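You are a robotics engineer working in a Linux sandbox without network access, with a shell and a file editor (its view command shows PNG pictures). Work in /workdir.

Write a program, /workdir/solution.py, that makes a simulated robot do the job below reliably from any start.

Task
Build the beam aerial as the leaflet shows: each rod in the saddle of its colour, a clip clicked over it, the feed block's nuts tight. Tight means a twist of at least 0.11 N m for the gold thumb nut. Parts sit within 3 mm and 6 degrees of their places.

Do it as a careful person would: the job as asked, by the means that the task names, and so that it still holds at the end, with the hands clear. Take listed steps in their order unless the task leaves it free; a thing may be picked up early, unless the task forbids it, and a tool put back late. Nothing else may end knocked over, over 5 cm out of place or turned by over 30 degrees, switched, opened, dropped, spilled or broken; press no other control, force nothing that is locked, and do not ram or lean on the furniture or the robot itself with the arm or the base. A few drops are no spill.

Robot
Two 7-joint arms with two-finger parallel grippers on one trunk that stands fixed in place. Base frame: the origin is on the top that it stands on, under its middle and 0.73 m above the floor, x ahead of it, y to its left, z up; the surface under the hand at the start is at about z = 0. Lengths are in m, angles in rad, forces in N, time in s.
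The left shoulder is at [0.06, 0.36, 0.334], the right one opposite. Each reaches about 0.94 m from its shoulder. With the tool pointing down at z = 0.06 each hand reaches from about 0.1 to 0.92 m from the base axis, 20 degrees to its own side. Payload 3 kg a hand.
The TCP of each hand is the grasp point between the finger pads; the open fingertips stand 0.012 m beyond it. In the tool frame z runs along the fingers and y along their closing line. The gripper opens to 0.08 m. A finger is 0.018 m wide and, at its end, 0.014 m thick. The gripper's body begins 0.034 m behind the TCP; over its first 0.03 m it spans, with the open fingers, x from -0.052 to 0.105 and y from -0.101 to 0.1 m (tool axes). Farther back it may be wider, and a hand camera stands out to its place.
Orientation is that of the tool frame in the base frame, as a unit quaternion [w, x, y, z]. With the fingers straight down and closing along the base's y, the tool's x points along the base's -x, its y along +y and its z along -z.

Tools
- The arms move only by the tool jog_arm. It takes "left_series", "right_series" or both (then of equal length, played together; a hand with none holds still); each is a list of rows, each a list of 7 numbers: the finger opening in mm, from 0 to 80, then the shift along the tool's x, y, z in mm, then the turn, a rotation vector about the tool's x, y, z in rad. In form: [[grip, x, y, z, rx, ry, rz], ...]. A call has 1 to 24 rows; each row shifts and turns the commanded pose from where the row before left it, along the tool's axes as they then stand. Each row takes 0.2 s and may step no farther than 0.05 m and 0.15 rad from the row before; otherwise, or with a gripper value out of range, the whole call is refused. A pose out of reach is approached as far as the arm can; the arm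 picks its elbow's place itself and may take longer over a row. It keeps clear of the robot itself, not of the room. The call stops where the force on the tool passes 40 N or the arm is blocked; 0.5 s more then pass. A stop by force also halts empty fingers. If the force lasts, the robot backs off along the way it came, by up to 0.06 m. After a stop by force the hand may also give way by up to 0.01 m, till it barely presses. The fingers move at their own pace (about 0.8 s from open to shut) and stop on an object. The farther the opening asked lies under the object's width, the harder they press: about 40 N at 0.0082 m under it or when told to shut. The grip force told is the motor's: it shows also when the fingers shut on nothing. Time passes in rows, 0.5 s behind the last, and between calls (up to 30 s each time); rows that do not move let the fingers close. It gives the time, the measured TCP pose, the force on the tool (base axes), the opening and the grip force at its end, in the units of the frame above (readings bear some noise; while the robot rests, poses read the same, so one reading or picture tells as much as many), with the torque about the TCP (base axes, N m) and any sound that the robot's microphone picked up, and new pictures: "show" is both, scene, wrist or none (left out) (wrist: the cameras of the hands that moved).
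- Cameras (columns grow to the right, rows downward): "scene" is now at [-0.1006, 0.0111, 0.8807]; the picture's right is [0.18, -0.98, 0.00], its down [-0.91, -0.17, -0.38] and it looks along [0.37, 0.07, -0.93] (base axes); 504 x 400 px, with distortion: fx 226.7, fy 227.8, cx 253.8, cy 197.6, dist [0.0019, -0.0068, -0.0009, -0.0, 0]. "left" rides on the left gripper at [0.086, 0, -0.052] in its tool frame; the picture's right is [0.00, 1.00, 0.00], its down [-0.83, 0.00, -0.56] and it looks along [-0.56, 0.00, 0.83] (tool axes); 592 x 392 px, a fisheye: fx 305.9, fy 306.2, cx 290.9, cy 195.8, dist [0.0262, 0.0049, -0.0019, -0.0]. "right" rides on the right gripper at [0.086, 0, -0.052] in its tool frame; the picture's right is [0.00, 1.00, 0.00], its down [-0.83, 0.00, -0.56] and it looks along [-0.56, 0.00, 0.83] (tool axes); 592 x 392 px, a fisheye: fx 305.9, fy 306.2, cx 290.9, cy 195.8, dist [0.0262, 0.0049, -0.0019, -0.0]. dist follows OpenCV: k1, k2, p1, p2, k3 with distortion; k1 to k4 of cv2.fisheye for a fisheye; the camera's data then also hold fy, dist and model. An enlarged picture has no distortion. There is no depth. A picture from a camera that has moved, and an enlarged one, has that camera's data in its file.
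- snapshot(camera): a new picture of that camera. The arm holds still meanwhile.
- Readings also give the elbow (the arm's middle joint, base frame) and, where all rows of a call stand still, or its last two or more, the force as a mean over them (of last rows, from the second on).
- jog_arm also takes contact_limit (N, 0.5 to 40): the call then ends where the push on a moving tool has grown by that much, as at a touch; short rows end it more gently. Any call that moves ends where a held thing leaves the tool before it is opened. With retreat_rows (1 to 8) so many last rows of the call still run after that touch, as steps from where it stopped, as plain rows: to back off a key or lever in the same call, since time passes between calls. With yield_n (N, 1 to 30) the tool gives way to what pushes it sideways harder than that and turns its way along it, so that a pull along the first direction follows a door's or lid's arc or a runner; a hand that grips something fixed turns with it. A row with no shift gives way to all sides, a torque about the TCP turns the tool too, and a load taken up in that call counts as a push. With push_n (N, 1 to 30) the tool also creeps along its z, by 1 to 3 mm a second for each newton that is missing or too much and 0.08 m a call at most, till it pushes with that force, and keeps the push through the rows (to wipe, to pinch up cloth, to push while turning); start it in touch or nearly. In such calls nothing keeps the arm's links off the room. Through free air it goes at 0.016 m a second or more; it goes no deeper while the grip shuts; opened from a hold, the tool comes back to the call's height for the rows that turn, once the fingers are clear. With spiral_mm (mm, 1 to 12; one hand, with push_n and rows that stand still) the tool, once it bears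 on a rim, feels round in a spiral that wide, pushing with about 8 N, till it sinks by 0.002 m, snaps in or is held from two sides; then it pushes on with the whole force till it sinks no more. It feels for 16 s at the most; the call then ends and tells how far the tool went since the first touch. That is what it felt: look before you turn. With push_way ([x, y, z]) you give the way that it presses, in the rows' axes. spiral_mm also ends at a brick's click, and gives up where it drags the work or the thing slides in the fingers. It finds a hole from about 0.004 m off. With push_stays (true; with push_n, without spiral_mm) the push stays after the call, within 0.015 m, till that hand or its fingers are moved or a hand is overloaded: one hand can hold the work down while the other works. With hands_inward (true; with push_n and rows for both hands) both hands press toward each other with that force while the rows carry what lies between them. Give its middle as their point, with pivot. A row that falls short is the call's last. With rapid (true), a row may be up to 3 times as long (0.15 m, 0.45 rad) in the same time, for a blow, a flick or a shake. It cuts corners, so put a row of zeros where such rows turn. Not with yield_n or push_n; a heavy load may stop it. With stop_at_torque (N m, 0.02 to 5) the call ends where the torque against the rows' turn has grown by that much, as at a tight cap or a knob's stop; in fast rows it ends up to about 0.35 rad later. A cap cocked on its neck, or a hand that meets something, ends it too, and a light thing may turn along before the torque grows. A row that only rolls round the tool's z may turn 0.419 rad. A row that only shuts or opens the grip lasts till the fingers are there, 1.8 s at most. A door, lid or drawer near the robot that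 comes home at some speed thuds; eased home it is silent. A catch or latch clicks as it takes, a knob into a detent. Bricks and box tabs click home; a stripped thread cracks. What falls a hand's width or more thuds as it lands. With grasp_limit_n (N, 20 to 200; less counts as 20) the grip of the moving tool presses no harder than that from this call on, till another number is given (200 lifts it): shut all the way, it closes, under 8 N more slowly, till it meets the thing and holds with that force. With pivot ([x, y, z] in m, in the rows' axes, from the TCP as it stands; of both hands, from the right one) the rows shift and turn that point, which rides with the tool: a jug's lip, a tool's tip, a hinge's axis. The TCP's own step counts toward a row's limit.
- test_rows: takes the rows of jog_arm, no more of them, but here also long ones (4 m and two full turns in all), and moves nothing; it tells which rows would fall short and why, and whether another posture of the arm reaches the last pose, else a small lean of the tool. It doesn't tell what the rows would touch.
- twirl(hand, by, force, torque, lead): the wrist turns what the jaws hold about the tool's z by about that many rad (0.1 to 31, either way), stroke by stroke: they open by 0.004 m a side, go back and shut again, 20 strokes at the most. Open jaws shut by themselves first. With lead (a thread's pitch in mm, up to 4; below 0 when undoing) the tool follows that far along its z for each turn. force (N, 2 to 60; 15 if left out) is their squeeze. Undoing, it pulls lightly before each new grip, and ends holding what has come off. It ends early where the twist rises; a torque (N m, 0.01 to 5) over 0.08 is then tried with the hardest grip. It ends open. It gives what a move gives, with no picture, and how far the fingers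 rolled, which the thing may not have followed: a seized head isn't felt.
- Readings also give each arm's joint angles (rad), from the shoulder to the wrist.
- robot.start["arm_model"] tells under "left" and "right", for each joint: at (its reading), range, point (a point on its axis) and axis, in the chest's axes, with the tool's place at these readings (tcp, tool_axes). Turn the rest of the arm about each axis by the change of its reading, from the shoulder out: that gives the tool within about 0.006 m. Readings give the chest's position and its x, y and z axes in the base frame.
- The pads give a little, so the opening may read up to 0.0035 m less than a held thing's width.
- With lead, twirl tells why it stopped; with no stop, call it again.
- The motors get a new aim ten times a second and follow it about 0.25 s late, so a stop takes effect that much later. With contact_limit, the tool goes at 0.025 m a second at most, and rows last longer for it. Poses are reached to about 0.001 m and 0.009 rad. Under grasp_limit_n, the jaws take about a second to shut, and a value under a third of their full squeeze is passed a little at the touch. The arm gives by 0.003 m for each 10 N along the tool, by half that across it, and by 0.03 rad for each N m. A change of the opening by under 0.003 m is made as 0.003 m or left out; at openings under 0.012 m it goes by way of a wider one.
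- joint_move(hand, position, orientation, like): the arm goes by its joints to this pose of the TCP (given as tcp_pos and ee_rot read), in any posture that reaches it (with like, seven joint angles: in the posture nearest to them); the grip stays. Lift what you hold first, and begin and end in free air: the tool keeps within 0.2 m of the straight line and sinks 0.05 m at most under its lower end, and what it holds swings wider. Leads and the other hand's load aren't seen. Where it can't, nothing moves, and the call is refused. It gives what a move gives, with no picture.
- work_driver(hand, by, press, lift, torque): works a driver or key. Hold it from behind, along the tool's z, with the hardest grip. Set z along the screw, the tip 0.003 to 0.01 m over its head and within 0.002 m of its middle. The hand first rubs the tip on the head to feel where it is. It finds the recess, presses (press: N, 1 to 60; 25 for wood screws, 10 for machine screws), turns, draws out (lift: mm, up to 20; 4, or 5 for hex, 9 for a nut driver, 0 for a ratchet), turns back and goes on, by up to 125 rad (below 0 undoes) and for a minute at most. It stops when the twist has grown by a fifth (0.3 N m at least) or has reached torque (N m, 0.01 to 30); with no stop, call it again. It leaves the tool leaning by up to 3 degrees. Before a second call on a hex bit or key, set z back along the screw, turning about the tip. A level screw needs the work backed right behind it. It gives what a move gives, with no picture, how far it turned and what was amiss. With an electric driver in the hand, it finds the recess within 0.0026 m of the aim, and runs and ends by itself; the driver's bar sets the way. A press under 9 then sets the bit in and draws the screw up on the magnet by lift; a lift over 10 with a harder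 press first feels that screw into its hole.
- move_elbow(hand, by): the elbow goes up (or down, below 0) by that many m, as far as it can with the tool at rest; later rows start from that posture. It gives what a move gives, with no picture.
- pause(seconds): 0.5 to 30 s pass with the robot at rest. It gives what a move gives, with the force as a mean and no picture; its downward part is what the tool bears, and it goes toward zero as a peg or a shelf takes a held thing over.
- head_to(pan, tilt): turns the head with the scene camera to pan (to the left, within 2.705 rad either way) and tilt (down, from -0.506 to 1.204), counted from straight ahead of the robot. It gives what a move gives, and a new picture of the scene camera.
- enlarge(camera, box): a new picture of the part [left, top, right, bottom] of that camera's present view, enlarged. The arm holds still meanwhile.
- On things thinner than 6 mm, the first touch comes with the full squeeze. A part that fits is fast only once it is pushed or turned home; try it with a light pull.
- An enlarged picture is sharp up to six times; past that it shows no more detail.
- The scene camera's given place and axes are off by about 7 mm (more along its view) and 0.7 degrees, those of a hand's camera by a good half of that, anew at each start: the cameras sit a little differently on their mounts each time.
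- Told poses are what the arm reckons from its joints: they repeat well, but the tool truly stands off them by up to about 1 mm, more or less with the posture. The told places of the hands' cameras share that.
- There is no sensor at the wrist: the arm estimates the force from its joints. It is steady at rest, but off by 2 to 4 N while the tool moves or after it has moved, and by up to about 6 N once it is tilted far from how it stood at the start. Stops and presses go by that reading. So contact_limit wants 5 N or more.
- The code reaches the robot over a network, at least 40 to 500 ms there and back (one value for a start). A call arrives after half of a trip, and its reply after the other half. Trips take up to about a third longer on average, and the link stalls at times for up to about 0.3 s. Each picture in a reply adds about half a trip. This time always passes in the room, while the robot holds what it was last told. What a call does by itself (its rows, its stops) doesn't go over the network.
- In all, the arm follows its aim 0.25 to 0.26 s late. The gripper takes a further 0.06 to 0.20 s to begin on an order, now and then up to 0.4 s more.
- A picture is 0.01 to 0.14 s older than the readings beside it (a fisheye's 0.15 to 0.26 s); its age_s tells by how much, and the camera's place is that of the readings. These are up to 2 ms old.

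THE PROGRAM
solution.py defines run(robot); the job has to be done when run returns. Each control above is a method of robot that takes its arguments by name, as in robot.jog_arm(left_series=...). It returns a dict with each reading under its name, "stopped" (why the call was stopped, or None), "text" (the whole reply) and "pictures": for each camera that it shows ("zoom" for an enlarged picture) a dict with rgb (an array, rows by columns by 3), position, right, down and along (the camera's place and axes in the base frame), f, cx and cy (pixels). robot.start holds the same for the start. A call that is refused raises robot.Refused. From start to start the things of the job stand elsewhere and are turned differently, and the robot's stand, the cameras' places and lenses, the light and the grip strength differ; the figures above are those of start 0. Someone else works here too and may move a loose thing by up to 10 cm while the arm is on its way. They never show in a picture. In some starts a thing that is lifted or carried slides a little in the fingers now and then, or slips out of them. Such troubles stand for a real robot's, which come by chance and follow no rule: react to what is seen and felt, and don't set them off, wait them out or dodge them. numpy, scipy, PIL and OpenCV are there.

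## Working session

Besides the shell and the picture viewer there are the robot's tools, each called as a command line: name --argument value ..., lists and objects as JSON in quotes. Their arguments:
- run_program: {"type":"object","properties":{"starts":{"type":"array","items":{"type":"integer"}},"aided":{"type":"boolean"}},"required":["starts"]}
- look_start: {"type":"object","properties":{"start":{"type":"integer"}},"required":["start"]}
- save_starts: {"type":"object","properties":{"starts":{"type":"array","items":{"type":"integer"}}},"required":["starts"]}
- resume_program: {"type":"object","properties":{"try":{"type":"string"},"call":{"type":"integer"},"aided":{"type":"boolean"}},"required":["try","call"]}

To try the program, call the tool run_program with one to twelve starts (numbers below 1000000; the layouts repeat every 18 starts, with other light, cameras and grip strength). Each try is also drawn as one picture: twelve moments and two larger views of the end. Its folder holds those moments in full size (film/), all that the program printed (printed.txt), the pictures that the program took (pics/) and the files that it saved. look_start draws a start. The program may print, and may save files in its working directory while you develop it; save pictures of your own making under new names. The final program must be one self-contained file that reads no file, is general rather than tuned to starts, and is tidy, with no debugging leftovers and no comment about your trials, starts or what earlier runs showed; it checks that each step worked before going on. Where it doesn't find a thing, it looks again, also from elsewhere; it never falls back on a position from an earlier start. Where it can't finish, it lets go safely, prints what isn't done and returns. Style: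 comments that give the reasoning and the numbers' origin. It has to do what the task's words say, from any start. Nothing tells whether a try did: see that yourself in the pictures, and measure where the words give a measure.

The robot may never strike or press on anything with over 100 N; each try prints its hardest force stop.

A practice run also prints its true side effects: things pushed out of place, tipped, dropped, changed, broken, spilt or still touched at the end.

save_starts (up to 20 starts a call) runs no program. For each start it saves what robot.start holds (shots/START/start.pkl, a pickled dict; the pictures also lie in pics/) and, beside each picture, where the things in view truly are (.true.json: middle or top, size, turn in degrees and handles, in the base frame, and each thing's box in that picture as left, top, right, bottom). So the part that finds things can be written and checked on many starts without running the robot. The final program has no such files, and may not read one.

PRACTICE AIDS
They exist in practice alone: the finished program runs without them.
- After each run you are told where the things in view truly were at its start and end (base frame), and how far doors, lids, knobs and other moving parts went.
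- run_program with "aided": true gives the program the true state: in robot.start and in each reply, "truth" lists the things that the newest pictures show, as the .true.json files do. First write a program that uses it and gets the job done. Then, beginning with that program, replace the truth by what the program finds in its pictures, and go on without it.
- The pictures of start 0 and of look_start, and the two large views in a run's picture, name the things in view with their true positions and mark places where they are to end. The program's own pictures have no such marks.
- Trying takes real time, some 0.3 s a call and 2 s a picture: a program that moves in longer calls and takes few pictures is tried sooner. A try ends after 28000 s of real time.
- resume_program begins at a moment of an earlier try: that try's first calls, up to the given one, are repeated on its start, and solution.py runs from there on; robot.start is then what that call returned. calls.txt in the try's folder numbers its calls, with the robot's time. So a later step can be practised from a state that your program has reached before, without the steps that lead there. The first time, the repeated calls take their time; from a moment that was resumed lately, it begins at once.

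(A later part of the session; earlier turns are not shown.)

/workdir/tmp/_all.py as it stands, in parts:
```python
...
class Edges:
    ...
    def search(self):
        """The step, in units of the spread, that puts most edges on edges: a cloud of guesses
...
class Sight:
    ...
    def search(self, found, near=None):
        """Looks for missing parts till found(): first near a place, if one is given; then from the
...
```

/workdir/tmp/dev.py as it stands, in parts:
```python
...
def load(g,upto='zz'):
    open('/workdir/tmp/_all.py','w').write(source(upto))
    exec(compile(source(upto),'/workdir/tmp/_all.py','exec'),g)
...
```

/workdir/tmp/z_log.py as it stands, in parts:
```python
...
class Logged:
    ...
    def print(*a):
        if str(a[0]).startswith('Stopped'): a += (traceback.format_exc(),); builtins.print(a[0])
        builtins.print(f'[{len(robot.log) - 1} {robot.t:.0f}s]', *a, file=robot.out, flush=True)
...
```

```bash
cd /workdir; python3 - <<'E'
import glob,pickle,re,collections
import numpy as np
for f in sorted(glob.glob('runs/0[34]*/log.pkl')):
    try: log=pickle.load(open(f,'rb'))
    except Exception as e: continue
    for i,(n,kw,r) in enumerate(log):
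        if isinstance(r,dict) and r.get('stopped') and not re.search('contact|touch|torque asked|twist',str(r['stopped'])):
            k={a:b for a,b in kw.items() if 'series' not in a}
            h=kw.get('hand') or ('left' if 'left_series' in kw else 'right')
            print(f.split('/')[1],i,n,str(k)[:90],'|',str(r['stopped'])[:80],'| z=%.3f'%r[h+'_tcp_pos'][2])
E
```

```text
038_start1000 55 jog_arm {'contact_limit': 6} | stopped in row 5 (left hand): the force on the tool changed by as much as was as | z=0.019
038_start1000 68 jog_arm {'contact_limit': 6} | stopped in row 3 (left hand): the force on the tool changed by as much as was as | z=0.023
038_start1000 92 jog_arm {'contact_limit': 6} | stopped in row 7 (left hand): the force on the tool changed by as much as was as | z=0.019
038_start1000 105 jog_arm {'contact_limit': 6} | stopped in row 9 (left hand): the force on the tool changed by as much as was as | z=0.090
038_start1000 109 jog_arm {'contact_limit': 6} | stopped in row 20 (left hand): the force on the tool changed by as much as was a | z=0.067
038_start1000 124 jog_arm {'contact_limit': 6} | stopped in row 12 (left hand): the force on the tool changed by as much as was a | z=0.086
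038_start1000 145 jog_arm {'contact_limit': 6} | stopped in row 5 (right hand): the force on the tool changed by as much as was a | z=0.019
038_start1000 159 jog_arm {'contact_limit': 6} | stopped in row 11 (right hand): the force on the tool changed by as much as was  | z=0.091
038_start1000 163 jog_arm {'contact_limit': 6} | stopped in row 10 (right hand): the force on the tool changed by as much as was  | z=0.091
038_start1000 164 jog_arm {'push_n': 10, 'push_way': [0.016000943937700116, -0.001983869064641734, 0.999870008579433 | stopped in row 8 (right hand): it sank and bears again, or is held from two side | z=0.086
038_start1000 181 jog_arm {'contact_limit': 6} | stopped in row 12 (right hand): the force on the tool changed by as much as was  | z=0.077
038_start1000 185 jog_arm {'contact_limit': 6} | stopped in row 13 (right hand): the force on the tool changed by as much as was  | z=0.074
038_start1000 201 jog_arm {'contact_limit': 6} | stopped in row 13 (right hand): the force on the tool changed by as much as was  | z=0.073
038_start1000 220 jog_arm {'contact_limit': 6} | stopped in row 5 (left hand): the force on the tool changed by as much as was as | z=0.018
038_start1000 233 jog_arm {'contact_limit': 6} | stopped in row 13 (left hand): the force on the tool changed by as much as was a | z=0.074
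038_start1000 251 jog_arm {'contact_limit': 6} | stopped in row 11 (right hand): the force on the tool changed by as much as was  | z=0.077
038_start1000 255 jog_arm {'contact_limit': 6} | stopped in row 13 (right hand): the force on the tool changed by as much as was  | z=0.073
038_start1000 270 jog_arm {'contact_limit': 6} | stopped in row 4 (right hand): the force on the tool changed by as much as was a | z=0.019
038_start1000 283 jog_arm {'contact_limit': 6} | stopped in row 13 (right hand): the force on the tool changed by as much as was  | z=0.073
038_start1000 301 jog_arm {'contact_limit': 6} | stopped in row 13 (left hand): the force on the tool changed by as much as was a | z=0.073
038_start1000 317 jog_arm {'contact_limit': 6} | stopped in row 15 (left hand): the force on the tool changed by as much as was a | z=0.074
038_start1000 338 jog_arm {'contact_limit': 6} | stopped in row 7 (right hand): the force on the tool changed by as much as was a | z=0.019
038_start1000 351 jog_arm {'contact_limit': 6} | stopped in row 14 (right hand): the force on the tool changed by as much as was  | z=0.074
038_start1000 371 jog_arm {'contact_limit': 6} | stopped in row 4 (right hand): the force on the tool changed by as much as was a | z=0.021
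038_start1000 385 jog_arm {'contact_limit': 6} | stopped in row 14 (right hand): the force on the tool changed by as much as was  | z=0.074
038_start1000 412 jog_arm {'contact_limit': 6} | stopped in row 5 (left hand): the force on the tool changed by as much as was as | z=0.021
038_start1000 427 jog_arm {'contact_limit': 6} | stopped in row 14 (left hand): the force on the tool changed by as much as was a | z=0.075
038_start1000 444 jog_arm {'contact_limit': 6} | stopped in row 4 (left hand): the force on the tool changed by as much as was as | z=0.018
038_start1000 459 jog_arm {'contact_limit': 6} | stopped in row 6 (left hand): the force on the tool changed by as much as was as | z=0.020
038_start1000 473 jog_arm {'contact_limit': 6} | stopped in row 14 (left hand): the force on the tool changed by as much as was a | z=0.074
038_start1000 490 jog_arm {'contact_limit': 6} | stopped in row 5 (left hand): the force on the tool changed by as much as was as | z=0.014
038_start1000 508 jog_arm {'contact_limit': 6} | stopped in row 3 (right hand): the force on the tool changed by as much as was a | z=0.022
038_start1000 521 jog_arm {'contact_limit': 6} | stopped in row 14 (right hand): the force on the tool changed by as much as was  | z=0.078
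038_start1000 525 jog_arm {'contact_limit': 6} | stopped in row 15 (right hand): the force on the tool changed by as much as was  | z=0.075
038_start1001 58 jog_arm {'contact_limit': 6} | stopped in row 7 (left hand): the force on the tool changed by as much as was as | z=0.014
038_start1001 71 jog_arm {'contact_limit': 6} | stopped in row 4 (left hand): the force on the tool changed by as much as was as | z=0.017
038_start1001 85 jog_arm {'contact_limit': 6} | stopped in row 4 (left hand): the force on the tool changed by as much as was as | z=0.021
038_start1001 99 jog_arm {'contact_limit': 6} | stopped in row 6 (left hand): the force on the tool changed by as much as was as | z=0.020
038_start1001 108 jog_arm {} | stopped in row 4 (left hand): the held thing left the tool; the commanded pose i | z=0.084
038_start1001 120 jog_arm {'contact_limit': 6} | stopped in row 20 (left hand): the force on the tool changed by as much as was a | z=0.067
038_start1001 138 jog_arm {'contact_limit': 6} | stopped in row 11 (right hand): the force on the tool changed by as much as was  | z=0.087
038_start1001 155 jog_arm {'contact_limit': 6} | stopped in row 10 (right hand): the force on the tool changed by as much as was  | z=0.090
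038_start1001 159 jog_arm {'contact_limit': 6} | stopped in row 10 (right hand): the force on the tool changed by as much as was  | z=0.090
038_start1001 160 jog_arm {'push_n': 10, 'push_way': [0.015557687171859732, -0.004243005592325382, 0.999869969182696 | stopped in row 8 (right hand): it sank and bears again, or is held from two side | z=0.086
038_start1001 180 jog_arm {'contact_limit': 6} | stopped in row 5 (left hand): the force on the tool changed by as much as was as | z=0.018
038_start1001 193 jog_arm {'contact_limit': 6} | stopped in row 13 (left hand): the force on the tool changed by as much as was a | z=0.074
038_start1001 211 jog_arm {'contact_limit': 6} | stopped in row 13 (right hand): the force on the tool changed by as much as was  | z=0.073
038_start1001 226 jog_arm {'contact_limit': 6} | stopped in row 5 (right hand): the force on the tool changed by as much as was a | z=0.018
038_start1001 239 jog_arm {'contact_limit': 6} | stopped in row 13 (right hand): the force on the tool changed by as much as was  | z=0.074
038_start1001 257 jog_arm {'contact_limit': 6} | stopped in row 13 (left hand): the force on the tool changed by as much as was a | z=0.073
038_start1001 275 jog_arm {'contact_limit': 6} | stopped in row 5 (right hand): the force on the tool changed by as much as was a | z=0.023
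038_start1001 284 jog_arm {} | stopped in row 6 (right hand): the held thing left the tool; the commanded pose  | z=0.135
038_start1001 295 jog_arm {'contact_limit': 6} | stopped in row 13 (right hand): the force on the tool changed by as much as was  | z=0.075
038_start1001 312 jog_arm {'contact_limit': 6} | stopped in row 5 (right hand): the force on the tool changed by as much as was a | z=0.019
038_start1001 326 jog_arm {'contact_limit': 6} | stopped in row 13 (right hand): the force on the tool changed by as much as was  | z=0.075
038_start1001 342 jog_arm {'contact_limit': 6} | stopped in row 6 (right hand): the force on the tool changed by as much as was a | z=0.020
038_start1001 356 jog_arm {'contact_limit': 6} | stopped in row 15 (right hand): the force on the tool changed by as much as was  | z=0.074
038_start1001 375 joint_move {'hand': 'left', 'position': [0.5723032316337567, 0.1458847944110233, 0.1352730017823946], | stopped (left hand): the held thing left the tool; the commanded pose is now the | z=0.138
038_start1001 387 jog_arm {'contact_limit': 6} | stopped in row 3 (left hand): the force on the tool changed by as much as was as | z=0.023
038_start1001 400 jog_arm {'contact_limit': 6} | stopped in row 15 (left hand): the force on the tool changed by as much as was a | z=0.074
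038_start1001 420 jog_arm {'contact_limit': 6} | stopped in row 4 (right hand): the force on the tool changed by as much as was a | z=0.022
038_start1001 433 jog_arm {'contact_limit': 6} | stopped in row 15 (right hand): the force on the tool changed by as much as was  | z=0.074
038_start1001 451 jog_arm {'contact_limit': 6} | stopped in row 6 (right hand): the force on the tool changed by as much as was a | z=0.020
038_start1001 464 jog_arm {'contact_limit': 6} | stopped in row 14 (right hand): the force on the tool changed by as much as was  | z=0.076
038_start1001 498 jog_arm {'contact_limit': 6} | stopped in row 5 (right hand): the force on the tool changed by as much as was a | z=0.021
038_start1001 511 jog_arm {'contact_limit': 6} | stopped in row 14 (right hand): the force on the tool changed by as much as was  | z=0.075
038_start1001 535 jog_arm {'contact_limit': 6} | stopped in row 6 (left hand): the force on the tool changed by as much as was as | z=0.014
038_start1001 549 jog_arm {'contact_limit': 6} | stopped in row 5 (left hand): the force on the tool changed by as much as was as | z=0.020
038_start1001 565 jog_arm {'contact_limit': 6} | stopped in row 15 (right hand): the force on the tool changed by as much as was  | z=0.076
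038_start2003 56 jog_arm {'contact_limit': 6} | stopped in row 4 (left hand): the force on the tool changed by as much as was as | z=0.021
038_start2003 71 jog_arm {'contact_limit': 6} | stopped in row 4 (left hand): the force on the tool changed by as much as was as | z=0.020
038_start2003 85 jog_arm {'contact_limit': 6} | stopped in row 4 (left hand): the force on the tool changed by as much as was as | z=0.022
038_start2003 103 jog_arm {'contact_limit': 6} | stopped in row 5 (left hand): the force on the tool changed by as much as was as | z=0.015
038_start2003 118 jog_arm {'contact_limit': 6} | stopped in row 4 (left hand): the force on the tool changed by as much as was as | z=0.021
038_start2003 131 jog_arm {'contact_limit': 6} | stopped in row 20 (left hand): the force on the tool changed by as much as was a | z=0.067
038_start2003 146 jog_arm {'contact_limit': 6} | stopped in row 11 (left hand): the force on the tool changed by as much as was a | z=0.087
038_start2003 163 jog_arm {'contact_limit': 6} | stopped in row 12 (left hand): the force on the tool changed by as much as was a | z=0.086
038_start2003 180 jog_arm {'contact_limit': 6} | stopped in row 11 (left hand): the force on the tool changed by as much as was a | z=0.077
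038_start2003 184 jog_arm {'contact_limit': 6} | stopped in row 13 (left hand): the force on the tool changed by as much as was a | z=0.074
038_start2003 201 jog_arm {'contact_limit': 6} | stopped in row 13 (right hand): the force on the tool changed by as much as was  | z=0.073
038_start2003 216 jog_arm {'contact_limit': 6} | stopped in row 12 (right hand): the force on the tool changed by as much as was  | z=0.073
038_start2003 231 jog_arm {'contact_limit': 6} | stopped in row 12 (right hand): the force on the tool changed by as much as was  | z=0.073
038_start2003 249 jog_arm {'contact_limit': 6} | stopped in row 6 (right hand): the force on the tool changed by as much as was a | z=0.017
038_start2003 262 jog_arm {'contact_limit': 6} | stopped in row 12 (right hand): the force on the tool changed by as much as was  | z=0.077
038_start2003 266 jog_arm {'contact_limit': 6} | stopped in row 13 (right hand): the force on the tool changed by as much as was  | z=0.075
038_start2003 286 jog_arm {'contact_limit': 6} | stopped in row 12 (left hand): the force on the tool changed by as much as was a | z=0.077
038_start2003 290 jog_arm {'contact_limit': 6} | stopped in row 12 (left hand): the force on the tool changed by as much as was a | z=0.074
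038_start2003 306 jog_arm {'contact_limit': 6} | stopped in row 14 (left hand): the force on the tool changed by as much as was a | z=0.077
038_start2003 310 jog_arm {'contact_limit': 6} | stopped in row 15 (left hand): the force on the tool changed by as much as was a | z=0.074
038_start2003 327 jog_arm {'contact_limit': 6} | stopped in row 15 (left hand): the force on the tool changed by as much as was a | z=0.075
038_start2003 349 jog_arm {'contact_limit': 6} | stopped in row 6 (right hand): the force on the tool changed by as much as was a | z=0.021
038_start2003 363 jog_arm {'contact_limit': 6} | stopped in row 14 (right hand): the force on the tool changed by as much as was  | z=0.077
038_start2003 367 jog_arm {'contact_limit': 6} | stopped in row 15 (right hand): the force on the tool changed by as much as was  | z=0.075
038_start2003 387 jog_arm {'contact_limit': 6} | stopped in row 3 (left hand): the force on the tool changed by as much as was as | z=0.022
038_start2003 401 jog_arm {'contact_limit': 6} | stopped in row 15 (left hand): the force on the tool changed by as much as was a | z=0.074
038_start2003 418 jog_arm {'contact_limit': 6} | stopped in row 5 (left hand): the force on the tool changed by as much as was as | z=0.016
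038_start2003 433 jog_arm {'contact_limit': 6} | stopped in row 5 (left hand): the force on the tool changed by as much as was as | z=0.022
038_start2003 447 jog_arm {'contact_limit': 6} | stopped in row 15 (left hand): the force on the tool changed by as much as was a | z=0.074
038_start2003 470 jog_arm {'contact_limit': 6} | stopped in row 5 (right hand): the force on the tool changed by as much as was a | z=0.015
038_start2003 485 jog_arm {'contact_limit': 6} | stopped in row 6 (right hand): the force on the tool changed by as much as was a | z=0.019
038_start2003 499 jog_arm {'contact_limit': 6} | stopped in row 15 (right hand): the force on the tool changed by as much as was  | z=0.076
038_start2024 78 jog_arm {'contact_limit': 6} | stopped in row 5 (right hand): the force on the tool changed by as much as was a | z=0.015
038_start2024 99 jog_arm {'contact_limit': 6} | stopped in row 8 (left hand): the force on the tool changed by as much as was as | z=0.012
038_start2024 116 jog_arm {'contact_limit': 6} | stopped in row 5 (left hand): the force on the tool changed by as much as was as | z=0.017
038_start2024 129 jog_arm {'contact_limit': 6} | stopped in row 20 (left hand): the force on the tool changed by as much as was a | z=0.067
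038_start2024 147 jog_arm {'contact_limit': 6} | stopped in row 12 (right hand): the force on the tool changed by as much as was  | z=0.086
< truncated lines 107-1710 >
... stopped in row 15 (left hand): the force on the tool changed by as much as was a | z=0.074
041_start4009 401 jog_arm {'contact_limit': 6} | stopped in row 5 (left hand): the force on the tool changed by as much as was as | z=0.021
041_start4009 415 jog_arm {'contact_limit': 6} | stopped in row 15 (left hand): the force on the tool changed by as much as was a | z=0.074
041_start4009 438 jog_arm {'contact_limit': 6} | stopped in row 5 (left hand): the force on the tool changed by as much as was as | z=0.021
041_start4009 453 jog_arm {'contact_limit': 6} | stopped in row 5 (left hand): the force on the tool changed by as much as was as | z=0.022
041_start4009 467 jog_arm {'contact_limit': 6} | stopped in row 15 (left hand): the force on the tool changed by as much as was a | z=0.075
041_start4009 490 jog_arm {'contact_limit': 6} | stopped in row 6 (right hand): the force on the tool changed by as much as was a | z=0.015
041_start4009 506 jog_arm {'contact_limit': 6} | stopped in row 4 (left hand): the force on the tool changed by as much as was as | z=0.022
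041_start4009 520 jog_arm {'contact_limit': 6} | stopped in row 15 (left hand): the force on the tool changed by as much as was a | z=0.074
041_start4009 539 jog_arm {'contact_limit': 6} | stopped in row 5 (left hand): the force on the tool changed by as much as was as | z=0.018
041_start4009 554 jog_arm {'contact_limit': 6} | stopped in row 3 (left hand): the force on the tool changed by as much as was as | z=0.022
041_start4009 568 jog_arm {'contact_limit': 6} | stopped in row 15 (left hand): the force on the tool changed by as much as was a | z=0.074
044_start5001 61 jog_arm {'contact_limit': 6} | stopped in row 6 (right hand): the force on the tool changed by as much as was a | z=0.014
044_start5001 76 jog_arm {'contact_limit': 6} | stopped in row 6 (right hand): the force on the tool changed by as much as was a | z=0.015
044_start5001 88 jog_arm {'contact_limit': 6} | stopped in row 5 (right hand): the force on the tool changed by as much as was a | z=0.016
044_start5001 105 jog_arm {'contact_limit': 6} | stopped in row 4 (right hand): the force on the tool changed by as much as was a | z=0.061
044_start5001 116 jog_arm {} | stopped in row 4 (right hand): the held thing left the tool; the commanded pose  | z=0.134
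044_start5001 131 jog_arm {'contact_limit': 6} | stopped in row 5 (right hand): the force on the tool changed by as much as was a | z=0.061
044_start5001 156 jog_arm {'contact_limit': 6} | stopped in row 7 (right hand): the force on the tool changed by as much as was a | z=0.065
044_start5001 177 jog_arm {'contact_limit': 6} | stopped in row 6 (right hand): the force on the tool changed by as much as was a | z=0.060
044_start5001 195 jog_arm {'contact_limit': 8} | stopped in row 3 (right hand): the force on the tool changed by as much as was a | z=0.065
044_start5001 214 jog_arm {'contact_limit': 6} | stopped in row 6 (right hand): the force on the tool changed by as much as was a | z=0.062
044_start5001 233 jog_arm {'contact_limit': 6} | stopped in row 7 (right hand): the force on the tool changed by as much as was a | z=0.060
044_start5001 248 jog_arm {'contact_limit': 6} | stopped in row 5 (right hand): the force on the tool changed by as much as was a | z=0.028
044_start5001 263 jog_arm {'contact_limit': 6} | stopped in row 5 (right hand): the force on the tool changed by as much as was a | z=0.062
044_start5001 295 jog_arm {'contact_limit': 6} | stopped in row 6 (right hand): the force on the tool changed by as much as was a | z=0.060
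044_start5001 303 jog_arm {} | stopped in row 4 (right hand): the held thing left the tool; the commanded pose  | z=0.129
044_start5001 327 jog_arm {'contact_limit': 6} | stopped in row 6 (right hand): the force on the tool changed by as much as was a | z=0.061
044_start5001 342 jog_arm {'contact_limit': 6} | stopped in row 8 (right hand): the force on the tool changed by as much as was a | z=0.025
044_start5001 355 jog_arm {'contact_limit': 6} | stopped in row 20 (right hand): the force on the tool changed by as much as was  | z=0.068
044_start6003 52 jog_arm {'contact_limit': 6} | stopped in row 5 (left hand): the force on the tool changed by as much as was as | z=0.017
044_start6003 67 jog_arm {'contact_limit': 6} | stopped in row 4 (left hand): the force on the tool changed by as much as was as | z=0.063
044_start6003 86 jog_arm {'contact_limit': 6} | stopped in row 5 (left hand): the force on the tool changed by as much as was as | z=0.028
044_start6003 104 jog_arm {'contact_limit': 6} | stopped in row 4 (left hand): the force on the tool changed by as much as was as | z=0.062
044_start6003 129 jog_arm {'contact_limit': 6} | stopped in row 5 (left hand): the force on the tool changed by as much as was as | z=0.065
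044_start6003 146 jog_arm {'contact_limit': 6} | stopped in row 5 (left hand): the force on the tool changed by as much as was as | z=0.029
044_start6003 160 jog_arm {'contact_limit': 6} | stopped in row 5 (left hand): the force on the tool changed by as much as was as | z=0.015
044_start6003 175 jog_arm {'contact_limit': 6} | stopped in row 5 (left hand): the force on the tool changed by as much as was as | z=0.061
044_start6003 202 jog_arm {'contact_limit': 6} | stopped in row 7 (right hand): the force on the tool changed by as much as was a | z=0.027
044_start6003 215 jog_arm {'contact_limit': 6} | stopped in row 19 (right hand): the force on the tool changed by as much as was  | z=0.067
044_start6005 60 jog_arm {'contact_limit': 6} | stopped in row 6 (left hand): the force on the tool changed by as much as was as | z=0.015
044_start6005 77 jog_arm {'contact_limit': 6} | stopped in row 7 (right hand): the force on the tool changed by as much as was a | z=0.059
044_start6005 98 jog_arm {'contact_limit': 6} | stopped in row 8 (right hand): the force on the tool changed by as much as was a | z=0.060
044_start6005 117 jog_arm {'contact_limit': 6} | stopped in row 7 (right hand): the force on the tool changed by as much as was a | z=0.061
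044_start6005 130 jog_arm {'contact_limit': 6} | stopped in row 10 (right hand): the force on the tool changed by as much as was  | z=0.021
044_start6005 143 jog_arm {'contact_limit': 6} | stopped in row 6 (right hand): the force on the tool changed by as much as was a | z=0.061
044_start6005 169 jog_arm {'contact_limit': 6} | stopped in row 7 (left hand): the force on the tool changed by as much as was as | z=0.064
044_start6005 182 jog_arm {'contact_limit': 6} | stopped in row 7 (left hand): the force on the tool changed by as much as was as | z=0.025
044_start6005 196 jog_arm {'contact_limit': 6} | stopped in row 6 (left hand): the force on the tool changed by as much as was as | z=0.060
044_start6005 232 jog_arm {'contact_limit': 6} | stopped in row 6 (left hand): the force on the tool changed by as much as was as | z=0.062
044_start6005 246 jog_arm {'contact_limit': 6} | stopped in row 10 (left hand): the force on the tool changed by as much as was a | z=0.021
044_start6005 261 jog_arm {'contact_limit': 6} | stopped in row 9 (left hand): the force on the tool changed by as much as was as | z=0.089
044_start6005 265 jog_arm {'contact_limit': 6} | stopped in row 20 (left hand): the force on the tool changed by as much as was a | z=0.067
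044_start6011 53 jog_arm {'contact_limit': 6} | stopped in row 6 (left hand): the force on the tool changed by as much as was as | z=0.014
044_start6011 66 jog_arm {'contact_limit': 6} | stopped in row 5 (left hand): the force on the tool changed by as much as was as | z=0.015
044_start6011 85 jog_arm {'contact_limit': 6} | stopped in row 7 (right hand): the force on the tool changed by as much as was a | z=0.059
044_start6011 101 jog_arm {'contact_limit': 6} | stopped in row 5 (right hand): the force on the tool changed by as much as was a | z=0.027
044_start6011 118 jog_arm {'contact_limit': 6} | stopped in row 5 (right hand): the force on the tool changed by as much as was a | z=0.061
044_start6011 143 jog_arm {'contact_limit': 6} | stopped in row 5 (right hand): the force on the tool changed by as much as was a | z=0.065
044_start6011 164 jog_arm {'contact_limit': 6} | stopped in row 7 (right hand): the force on the tool changed by as much as was a | z=0.060
044_start6011 183 jog_arm {'contact_limit': 6} | stopped in row 6 (right hand): the force on the tool changed by as much as was a | z=0.061
044_start6011 196 jog_arm {'contact_limit': 6} | stopped in row 6 (right hand): the force on the tool changed by as much as was a | z=0.027
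044_start6011 211 jog_arm {'contact_limit': 6} | stopped in row 6 (right hand): the force on the tool changed by as much as was a | z=0.060
044_start6011 243 jog_arm {'contact_limit': 6} | stopped in row 7 (right hand): the force on the tool changed by as much as was a | z=0.061
044_start6011 265 jog_arm {'contact_limit': 6} | stopped in row 7 (right hand): the force on the tool changed by as much as was a | z=0.060
044_start6011 278 jog_arm {'contact_limit': 6} | stopped in row 7 (right hand): the force on the tool changed by as much as was a | z=0.026
044_start6011 291 jog_arm {'contact_limit': 6} | stopped in row 20 (right hand): the force on the tool changed by as much as was  | z=0.067
045_start5001 61 jog_arm {'contact_limit': 6} | stopped in row 6 (right hand): the force on the tool changed by as much as was a | z=0.014
045_start5001 72 jog_arm {} | stopped in row 4 (right hand): the held thing left the tool; the commanded pose  | z=0.080
045_start5001 85 jog_arm {'contact_limit': 6} | stopped in row 5 (right hand): the force on the tool changed by as much as was a | z=0.015
045_start5001 97 jog_arm {'contact_limit': 6} | stopped in row 7 (right hand): the force on the tool changed by as much as was a | z=0.015
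045_start5001 112 jog_arm {'contact_limit': 6} | stopped in row 5 (right hand): the force on the tool changed by as much as was a | z=0.014
045_start5001 126 jog_arm {'contact_limit': 6} | stopped in row 6 (right hand): the force on the tool changed by as much as was a | z=0.060
045_start5001 141 jog_arm {'contact_limit': 6} | stopped in row 5 (right hand): the force on the tool changed by as much as was a | z=0.018
045_start5001 153 jog_arm {'contact_limit': 8} | stopped in row 1 (right hand): the force on the tool changed by as much as was a | z=0.067
045_start5001 178 jog_arm {'contact_limit': 6} | stopped in row 5 (right hand): the force on the tool changed by as much as was a | z=0.065
045_start5001 192 jog_arm {'contact_limit': 6} | stopped in row 7 (right hand): the force on the tool changed by as much as was a | z=0.019
045_start5001 205 jog_arm {'contact_limit': 6} | stopped in row 6 (right hand): the force on the tool changed by as much as was a | z=0.015
045_start5001 220 jog_arm {'contact_limit': 6} | stopped in row 3 (right hand): the force on the tool changed by as much as was a | z=0.061
045_start5001 248 jog_arm {'contact_limit': 6} | stopped in row 4 (right hand): the force on the tool changed by as much as was a | z=0.019
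045_start5001 262 jog_arm {'contact_limit': 6} | stopped in row 20 (right hand): the force on the tool changed by as much as was  | z=0.067
045_start6005 58 jog_arm {'contact_limit': 6} | stopped in row 6 (left hand): the force on the tool changed by as much as was as | z=0.014
045_start6005 74 jog_arm {'contact_limit': 6} | stopped in row 5 (left hand): the force on the tool changed by as much as was as | z=0.061
045_start6005 90 jog_arm {'contact_limit': 6} | stopped in row 6 (left hand): the force on the tool changed by as much as was as | z=0.019
045_start6005 108 jog_arm {'contact_limit': 6} | stopped in row 8 (right hand): the force on the tool changed by as much as was a | z=0.059
045_start6005 134 jog_arm {'contact_limit': 6} | stopped in row 5 (right hand): the force on the tool changed by as much as was a | z=0.064
045_start6005 170 jog_arm {'contact_limit': 6} | stopped in row 4 (left hand): the force on the tool changed by as much as was as | z=0.062
045_start6005 197 jog_arm {'contact_limit': 6} | stopped in row 5 (left hand): the force on the tool changed by as much as was as | z=0.019
045_start6005 210 jog_arm {'contact_limit': 6} | stopped in row 19 (left hand): the force on the tool changed by as much as was a | z=0.068
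045_start6011 51 jog_arm {'contact_limit': 6} | stopped in row 6 (left hand): the force on the tool changed by as much as was as | z=0.015
045_start6011 64 jog_arm {'contact_limit': 6} | stopped in row 5 (left hand): the force on the tool changed by as much as was as | z=0.015
045_start6011 76 jog_arm {'contact_limit': 6} | stopped in row 5 (left hand): the force on the tool changed by as much as was as | z=0.015
045_start6011 90 jog_arm {'contact_limit': 6} | stopped in row 5 (left hand): the force on the tool changed by as much as was as | z=0.015
045_start6011 102 jog_arm {'contact_limit': 6} | stopped in row 7 (left hand): the force on the tool changed by as much as was as | z=0.015
045_start6011 114 jog_arm {'contact_limit': 6} | stopped in row 5 (left hand): the force on the tool changed by as much as was as | z=0.015
045_start6011 127 jog_arm {'contact_limit': 6} | stopped in row 6 (left hand): the force on the tool changed by as much as was as | z=0.014
045_start6011 139 jog_arm {'contact_limit': 6} | stopped in row 5 (left hand): the force on the tool changed by as much as was as | z=0.015
045_start6011 151 jog_arm {'contact_limit': 6} | stopped in row 4 (left hand): the force on the tool changed by as much as was as | z=0.015
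045_start6011 166 jog_arm {'contact_limit': 6} | stopped in row 4 (left hand): the force on the tool changed by as much as was as | z=0.061
045_start6011 191 jog_arm {'contact_limit': 6} | stopped in row 4 (left hand): the force on the tool changed by as much as was as | z=0.065
045_start6011 204 jog_arm {'contact_limit': 8} | stopped in row 2 (left hand): the force on the tool changed by as much as was as | z=0.024
045_start6011 218 jog_arm {'contact_limit': 6} | stopped in row 6 (left hand): the force on the tool changed by as much as was as | z=0.015
045_start6011 230 jog_arm {'contact_limit': 6} | stopped in row 5 (left hand): the force on the tool changed by as much as was as | z=0.015
045_start6011 242 jog_arm {'contact_limit': 6} | stopped in row 6 (left hand): the force on the tool changed by as much as was as | z=0.014
045_start6011 256 jog_arm {'contact_limit': 6} | stopped in row 6 (left hand): the force on the tool changed by as much as was as | z=0.015
045_start6011 268 jog_arm {'contact_limit': 6} | stopped in row 7 (left hand): the force on the tool changed by as much as was as | z=0.014
045_start6011 280 jog_arm {'contact_limit': 6} | stopped in row 7 (left hand): the force on the tool changed by as much as was as | z=0.015
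045_start6011 306 jog_arm {'contact_limit': 6} | stopped in row 19 (left hand): the force on the tool changed by as much as was a | z=0.067
```

```bash
cd /workdir; python3 - <<'E' | head -50
import glob,pickle,re,collections
import numpy as np
n_logs=0
for f in sorted(glob.glob('runs/0[34]*/log.pkl')):
    try: log=pickle.load(open(f,'rb'))
    except Exception as e: continue
    n_logs+=1
    for i,(n,kw,r) in enumerate(log):
        if isinstance(r,dict) and r.get('stopped') and not re.search('as much as was|held thing left|it sank|torque asked|twist|spiral|felt',str(r['stopped'])):
            k={a:b for a,b in kw.items() if a in('push_n','contact_limit','spiral_mm','by')}
            h=kw.get('hand') or ('left' if 'left_series' in kw else 'right')
            print(f.split('/')[1],i,n,k,'|',str(r['stopped'])[:110],'| z=%.3f'%r[h+'_tcp_pos'][2])
print(n_logs,'logs')
E
```

```text
039_start3005 158 jog_arm {} | stopped in row 1 (right hand): the force on the tool passed its limit at 40 N (the readings are from after the | z=0.020
040_start3014 437 joint_move {} | stopped (left hand): the force on the tool passed its limit at 44 N (the readings are from after the stop); th | z=0.042
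040_start3015 136 twirl {'by': 15} | the force on the tool passed its limit at 40 N (the readings are from after the stop); the commanded pose is n | z=0.092
040_start3015 137 twirl {'by': 15} | the jaws are shut, and hold nothing | z=0.093
040_start3015 138 twirl {'by': 15} | the jaws are shut, and hold nothing | z=0.093
040_start3015 241 jog_arm {'push_n': 10, 'spiral_mm': 3} | stopped in row 8 (left hand): the force on the tool passed its limit at 40 N (the readings are from after the  | z=0.093
040_start3015 271 jog_arm {'push_n': 10, 'spiral_mm': 3} | stopped in row 8 (left hand): the force on the tool passed its limit at 40 N (the readings are from after the  | z=0.093
56 logs
```

```bash
cd /workdir; cp solution.py tmp/final_047.py; cp -r src tmp/src_047; cat tmp/final_047.py tmp/z_log.py > solution.py; python3 -c "import ast;ast.parse(open('solution.py').read())"; md5sum tmp/final_047.py
```

```text
1db1876cde6e4ccc509187cc6a74332d  tmp/final_047.py
```

run_program --starts '[7000,7005,8004,8011]'

```text
start 7000: the program ran to its end; ended at 1560 s after 678 calls; force stops 1, the hardest at 40 N; side effects: none; picture: runs/048_start7000/film.png
truly, at the start (base frame, m): red aerial rod middle [0.469, 0.399, 0.007], turned 60.0 degrees; yellow aerial rod middle [0.476, -0.379, 0.007], turned -173.0 degrees; green aerial rod middle [0.415, 0.038, 0.007], turned 126.0 degrees; blue aerial rod middle [0.388, -0.349, 0.007], turned -136.0 degrees; purple aerial rod middle [0.469, 0.218, 0.007], turned 146.0 degrees; black feed block middle [0.362, -0.14, 0.007], turned -99.0 degrees; white saddle clip middle [0.303, 0.232, 0.008], turned 4.0 degrees; white saddle clip middle [0.226, 0.211, 0.008], turned 73.0 degrees; white saddle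 clip middle [0.035, -0.195, 0.008], turned -56.0 degrees; white saddle clip middle [0.187, 0.152, 0.008], turned 134.0 degrees; white saddle clip middle [0.249, -0.122, 0.008], turned 91.0 degrees; white saddle clip middle [0.404, -0.469, 0.008], turned 59.0 degrees; gold thumb nut middle [0.481, -0.169, 0.007], turned 92.0 degrees; aerial leaflet middle [0.627, -0.08, 0.133], turned -90.0 degrees; tape measure middle [0.64, -0.56, 0.033], turned -120.0 degrees
truly, at the end (base frame, m): red aerial rod middle [0.33, 0.135, 0.061], turned 90.0 degrees; orange aerial rod middle [0.33, -0.025, 0.061], turned -90.0 degrees; yellow aerial rod middle [0.33, -0.092, 0.061], turned -90.0 degrees; green aerial rod middle [0.33, -0.159, 0.061], turned 91.0 degrees; blue aerial rod middle [0.33, -0.226, 0.061], turned -90.0 degrees; purple aerial rod middle [0.33, -0.293, 0.061], turned 90.0 degrees; black feed block middle [0.33, 0.055, 0.059], turned -91.0 degrees; white saddle clip middle [0.33, -0.226, 0.062], turned 90.0 degrees; white saddle clip middle [0.33, -0.159, 0.062], turned 89.0 degrees; white saddle clip middle [0.33, -0.293, 0.062], turned 90.0 degrees; white saddle clip middle [0.33, -0.092, 0.062], turned -90.0 degrees; white saddle clip middle [0.33, -0.025, 0.062], turned 90.0 degrees; white saddle clip middle [0.33, 0.135, 0.062], turned 90.0 degrees

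start 7005: the program ran to its end; ended at 1402 s after 580 calls; force stops 0; side effects: none; picture: runs/048_start7005/film.png
truly, at the start (base frame, m): red aerial rod middle [0.268, -0.103, 0.007], turned 13.0 degrees; orange aerial rod middle [0.393, -0.511, 0.007], turned -91.0 degrees; yellow aerial rod middle [0.246, -0.624, 0.007], turned 16.0 degrees; green aerial rod middle [0.473, 0.323, 0.007], turned -170.0 degrees; blue aerial rod middle [0.265, -0.246, 0.007], turned 92.0 degrees; purple aerial rod middle [0.526, 0.164, 0.007], turned 175.0 degrees; black feed block middle [0.425, -0.056, 0.007], turned 5.0 degrees; white saddle clip middle [0.347, -0.077, 0.008], turned 30.0 degrees; white saddle clip middle [0.31, 0.109, 0.008], turned 156.0 degrees; white saddle clip middle [0.112, -0.09, 0.008], turned 152.0 degrees; white saddle clip middle [0.416, 0.089, 0.008], turned -153.0 degrees; white saddle clip middle [0.273, 0.046, 0.008], turned 133.0 degrees; white saddle clip middle [0.323, -0.153, 0.008], turned 90.0 degrees; gold thumb nut middle [0.396, -0.46, 0.007], turned 16.0 degrees; gold thumb nut middle [0.225, -0.3, 0.007], turned 106.0 degrees; aerial leaflet middle [0.667, -0.231, 0.133], turned -89.0 degrees
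truly, at the end (base frame, m): red aerial rod middle [0.38, 0.035, 0.061], turned -90.0 degrees; orange aerial rod middle [0.38, -0.125, 0.061], turned 90.0 degrees; yellow aerial rod middle [0.38, -0.192, 0.061], turned 90.0 degrees; green aerial rod middle [0.38, -0.259, 0.061], turned 90.0 degrees; blue aerial rod middle [0.38, -0.326, 0.061], turned 90.0 degrees; purple aerial rod middle [0.38, -0.393, 0.061], turned 90.0 degrees; black feed block middle [0.38, -0.045, 0.059], turned -90.0 degrees; white saddle clip middle [0.38, -0.125, 0.062], turned -90.0 degrees; white saddle clip middle [0.38, -0.192, 0.062], turned 90.0 degrees; white saddle clip middle [0.38, -0.326, 0.062], turned 90.0 degrees; white saddle clip middle [0.38, 0.035, 0.062], turned -90.0 degrees; white saddle clip middle [0.38, -0.393, 0.062], turned 90.0 degrees; white saddle clip middle [0.38, -0.259, 0.062], turned 90.0 degrees; gold thumb nut middle [0.38, -0.023, 0.072], turned 112.0 degrees; gold thumb nut middle [0.38, -0.067, 0.072], turned 135.0 degrees

start 8004: the program ran to its end; ended at 1546 s after 637 calls; force stops 2, the hardest at 40 N; side effects: none; picture: runs/048_start8004/film.png
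truly, at the start (base frame, m): red aerial rod middle [0.141, 0.133, 0.007], turned 152.0 degrees; orange aerial rod middle [0.248, -0.447, 0.007], turned -14.0 degrees; yellow aerial rod middle [0.226, -0.007, 0.007], turned 4.0 degrees; green aerial rod middle [0.363, 0.297, 0.007], turned 90.0 degrees; blue aerial rod middle [0.453, -0.363, 0.007], turned 45.0 degrees; purple aerial rod middle [0.333, 0.217, 0.007], turned -110.0 degrees; black feed block middle [0.405, 0.053, 0.007], turned 151.0 degrees; white saddle clip middle [0.435, -0.085, 0.008], turned -8.0 degrees; white saddle clip middle [0.143, -0.111, 0.008], turned -177.0 degrees; white saddle clip middle [0.235, -0.21, 0.008], turned -122.0 degrees; white saddle clip middle [0.383, -0.1, 0.008], turned 154.0 degrees; white saddle clip middle [0.241, -0.131, 0.008], turned 110.0 degrees; white saddle clip middle [0.239, -0.297, 0.008], turned 177.0 degrees; gold thumb nut middle [0.147, 0.0, 0.007], turned -56.0 degrees; gold thumb nut middle [0.457, -0.276, 0.007], turned 109.0 degrees; aerial leaflet middle [0.616, 0.008, 0.133], turned -91.0 degrees
truly, at the end (base frame, m): red aerial rod middle [0.33, 0.185, 0.061], turned 90.0 degrees; orange aerial rod middle [0.33, 0.025, 0.061], turned 90.0 degrees; yellow aerial rod middle [0.33, -0.042, 0.061], turned 90.0 degrees; green aerial rod middle [0.33, -0.109, 0.061], turned 90.0 degrees; blue aerial rod middle [0.33, -0.176, 0.061], turned 90.0 degrees; purple aerial rod middle [0.33, -0.243, 0.061], turned -90.0 degrees; black feed block middle [0.33, 0.105, 0.059], turned 90.0 degrees; white saddle clip middle [0.33, -0.042, 0.062], turned 89.0 degrees; white saddle clip middle [0.33, -0.243, 0.062], turned -90.0 degrees; white saddle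 clip middle [0.33, 0.185, 0.062], turned 90.0 degrees; white saddle clip middle [0.33, 0.025, 0.062], turned 90.0 degrees; white saddle clip middle [0.33, -0.109, 0.062], turned 90.0 degrees; white saddle clip middle [0.33, -0.176, 0.062], turned -90.0 degrees; gold thumb nut middle [0.33, 0.083, 0.072], turned 132.0 degrees; gold thumb nut middle [0.33, 0.127, 0.072], turned -179.0 degrees

start 8011: the program ran to its end; ended at 1258 s after 539 calls; force stops 0; side effects: none; picture: runs/048_start8011/film.png
truly, at the start (base frame, m): red aerial rod middle [0.403, 0.484, 0.007], turned 82.0 degrees; orange aerial rod middle [0.34, -0.334, 0.007], turned 91.0 degrees; yellow aerial rod middle [0.213, -0.208, 0.007], turned 89.0 degrees; green aerial rod middle [0.309, 0.418, 0.007], turned 82.0 degrees; blue aerial rod middle [0.45, -0.224, 0.007], turned -23.0 degrees; purple aerial rod middle [0.183, 0.291, 0.007], turned -93.0 degrees; black feed block middle [0.469, 0.134, 0.007], turned -4.0 degrees; white saddle clip middle [0.241, -0.27, 0.008], turned 60.0 degrees; white saddle clip middle [0.367, 0.164, 0.008], turned -25.0 degrees; white saddle clip middle [0.42, -0.002, 0.008], turned 99.0 degrees; white saddle clip middle [0.209, -0.005, 0.008], turned 125.0 degrees; white saddle clip middle [0.306, -0.282, 0.008], turned 55.0 degrees; gold thumb nut middle [0.434, -0.062, 0.007], turned -151.0 degrees; gold thumb nut middle [0.272, 0.039, 0.007], turned -31.0 degrees; aerial leaflet middle [0.623, 0.003, 0.133], turned -91.0 degrees; masking tape middle [0.63, 0.52, 0.013], turned -90.0 degrees
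truly, at the end (base frame, m): red aerial rod middle [0.33, 0.236, 0.061], turned 90.0 degrees; orange aerial rod middle [0.33, 0.075, 0.061], turned 90.0 degrees; yellow aerial rod middle [0.33, 0.008, 0.061], turned 90.0 degrees; green aerial rod middle [0.33, -0.059, 0.061], turned 90.0 degrees; blue aerial rod middle [0.33, -0.126, 0.061], turned -90.0 degrees; purple aerial rod middle [0.33, -0.193, 0.061], turned -90.0 degrees; black feed block middle [0.33, 0.156, 0.059], turned 90.0 degrees; white saddle clip middle [0.33, -0.126, 0.062], turned 90.0 degrees; white saddle clip middle [0.33, 0.235, 0.062], turned 90.0 degrees; white saddle clip middle [0.33, 0.008, 0.062], turned 90.0 degrees; white saddle clip middle [0.33, -0.059, 0.062], turned -90.0 degrees; white saddle clip middle [0.33, -0.193, 0.062], turned 90.0 degrees; white saddle clip middle [0.33, 0.075, 0.062], turned 90.0 degrees; gold thumb nut middle [0.33, 0.133, 0.072], turned -145.0 degrees; gold thumb nut middle [0.33, 0.177, 0.072], turned -52.0 degrees
```

```bash
cd /workdir; cp tmp/final_047.py solution.py; md5sum solution.py
```

```text
1db1876cde6e4ccc509187cc6a74332d  solution.py
```

```bash
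cd /workdir; python3 - <<'E' | head -90
import glob,pickle,re
import numpy as np
np.set_printoptions(precision=4,suppress=True,linewidth=200)
for f in sorted(glob.glob('runs/048*/log.pkl')):
    log=pickle.load(open(f,'rb'))
    print('==',f, sum(n=='twirl' and 'torque asked for' in r['text'] for n,kw,r in log if isinstance(r,dict)),'nuts reached the torque')
    for i,(n,kw,r) in enumerate(log):
        if isinstance(r,dict) and 'passed its limit' in str(r.get('stopped'))+r.get('text','').split('stops so far')[0]:
            h=kw.get('hand') or ('left' if 'left_series' in kw else 'right')
            for j in range(i-4,i+4):
                n2,k2,r2=log[j]
                if not isinstance(r2,dict) or h+'_tcp_pos' not in r2: print('  ',j,n2); continue
                k={a:b for a,b in k2.items() if a in('push_n','contact_limit','spiral_mm','by')}
                rows=k2.get(h+'_series')
                print('>>' if j==i else '  ',j,n2,k,len(rows) if rows else '',np.array(rows[0]) if rows else '',np.array(r2[h+'_tcp_pos']),'F',np.array(r2[h+'_force']),'w',r2[h+'_gripper_width'],str(r2.get('stopped'))[:70])
E
for s in 7000 7005 8004 8011; do echo == $s; grep '^\[' runs/048_start$s/out.txt | grep -v '\]    ' | cut -c1-120; done
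```

```text
== runs/048_start7000/log.pkl 2 nuts reached the torque
   606 jog_arm {} 8 [ 0.      0.1047 -0.0232 -2.9981  0.      0.      0.    ] [0.5813 0.2847 0.1633] F [-1.7 -0.6  1.8] w 0.0047 None
   607 joint_move {}   [0.5241 0.2462 0.129 ] F [-1.1  0.6 -0.3] w 0.0047 None
   608 jog_arm {} 5 [ 0.      4.3136 -0.4168 10.1693  0.0003 -0.0001 -0.    ] [0.5259 0.2459 0.0311] F [-2.   1.3 -0.5] w 0.0047 None
   609 jog_arm {'contact_limit': 8} 1 [ 0.      2.8289  0.     10.5576  0.      0.      0.    ] [0.5259 0.2459 0.0202] F [-0.2  0.6  0.5] w 0.0047 None
>> 610 jog_arm {'contact_limit': 6} 10 [0.     0.3106 0.     1.1591 0.     0.     0.    ] [0.5262 0.2459 0.0143] F [-0.8  0.5  0.2] w 0.0047 stopped in row 7 (left hand): the force on the tool passed its limit a
   611 jog_arm {} 1 [24.  0.  0.  0.  0.  0.  0.] [0.5262 0.2458 0.0143] F [-0.7  0.6  0.1] w 0.0238 None
   612 jog_arm {} 7 [ 24.      -0.5814   0.1068 -13.6025   0.0018  -0.0016  -0.0011] [0.5305 0.2426 0.1288] F [-2.3 -0.6  0.1] w 0.0238 None
   613 snapshot
== runs/048_start7005/log.pkl 2 nuts reached the torque
== runs/048_start8004/log.pkl 2 nuts reached the torque
   146 twirl {'by': 8}   [0.3298 0.1271 0.084 ] F [-1.7  2.2  0.4] w 0.0262 None
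   147 jog_arm {'contact_limit': 6} 1 [26.     -1.6408  0.8273 -0.7316 -0.0032  0.0043 -0.    ] [0.3296 0.1253 0.0855] F [-0.2  1.8  1.3] w 0.0262 None
   148 twirl {'by': 8}   [0.3299 0.1272 0.0838] F [-0.3  0.6  1.1] w 0.0262 None
   149 jog_arm {'contact_limit': 6} 1 [26.      1.0132  1.6192  0.0677 -0.0071  0.0051 -0.    ] [0.3298 0.1252 0.0839] F [-1.4  0.8  0.5] w 0.0262 None
>> 150 twirl {'by': 8}   [0.3302 0.1284 0.0862] F [-1.6  1.8  2.3] w 0.016 the force on the tool passed its limit at 40 N (the readings are from 
   151 jog_arm {} 1 [26.  0.  0.  0.  0.  0.  0.] [0.3303 0.1284 0.0862] F [-0.5  1.4  1.9] w 0.0255 None
   152 jog_arm {'contact_limit': 6} 3 [26.      1.014   0.0098  1.1756 -0.0004 -0.0005 -0.0014] [0.3294 0.1256 0.0826] F [0.7 2.1 1.1] w 0.0255 None
   153 twirl {'by': 8}   [0.3308 0.1265 0.0853] F [-2.6  1.3  2.2] w 0.016 the force on the tool passed its limit at 40 N (the readings are from 
   149 jog_arm {'contact_limit': 6} 1 [26.      1.0132  1.6192  0.0677 -0.0071  0.0051 -0.    ] [0.3298 0.1252 0.0839] F [-1.4  0.8  0.5] w 0.0262 None
   150 twirl {'by': 8}   [0.3302 0.1284 0.0862] F [-1.6  1.8  2.3] w 0.016 the force on the tool passed its limit at 40 N (the readings are from 
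   151 jog_arm {} 1 [26.  0.  0.  0.  0.  0.  0.] [0.3303 0.1284 0.0862] F [-0.5  1.4  1.9] w 0.0255 None
   152 jog_arm {'contact_limit': 6} 3 [26.      1.014   0.0098  1.1756 -0.0004 -0.0005 -0.0014] [0.3294 0.1256 0.0826] F [0.7 2.1 1.1] w 0.0255 None
>> 153 twirl {'by': 8}   [0.3308 0.1265 0.0853] F [-2.6  1.3  2.2] w 0.016 the force on the tool passed its limit at 40 N (the readings are from 
   154 jog_arm {} 1 [26.  0.  0.  0.  0.  0.  0.] [0.3308 0.1264 0.0853] F [-0.8  0.   1.6] w 0.026 None
   155 jog_arm {'contact_limit': 6} 2 [26.      0.1913  0.6472  1.6603 -0.0014  0.0019  0.    ] [0.33   0.1255 0.0818] F [-0.7  2.   1.8] w 0.026 None
   156 twirl {'by': 8}   [0.3298 0.1273 0.0819] F [0.3 2.7 0.3] w 0.0262 the twist at the wrist rose to the torque asked for
== runs/048_start8011/log.pkl 2 nuts reached the torque
== 7000
[59 134s] feed block: the jaws didn't shut on the part as they should
[60 134s] feed block: the block part isn't where it was seen
[276 846s] purple rod: the part slipped out of the fingers
[458 1179s] clip on the green rod: the part slipped out of the fingers
[517 1286s] clip on the blue rod: the part slipped out of the fingers
[633 1494s] clip on the purple rod: the clip part isn't where it was seen
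[678 1559s] The aerial is built.
[678 1559s] memory MB 332
== 7005
[238 814s] yellow rod: the part slipped out of the fingers
[580 1398s] The aerial is built.
[580 1398s] memory MB 490
== 8004
[98 236s] feed block: the jaws didn't shut on the part as they should
[99 236s] feed block: the clip part isn't where it was seen
[519 1345s] clip on the blue rod: no way for the left arm
[547 1376s] clip on the blue rod: no way for the left arm
[637 1541s] The aerial is built.
[637 1541s] memory MB 472
== 8011
[251 777s] purple rod: the jaws didn't shut on the part as they should
[252 777s] purple rod: the purple part isn't where it was seen
[539 1256s] The aerial is built.
[539 1256s] memory MB 445
```

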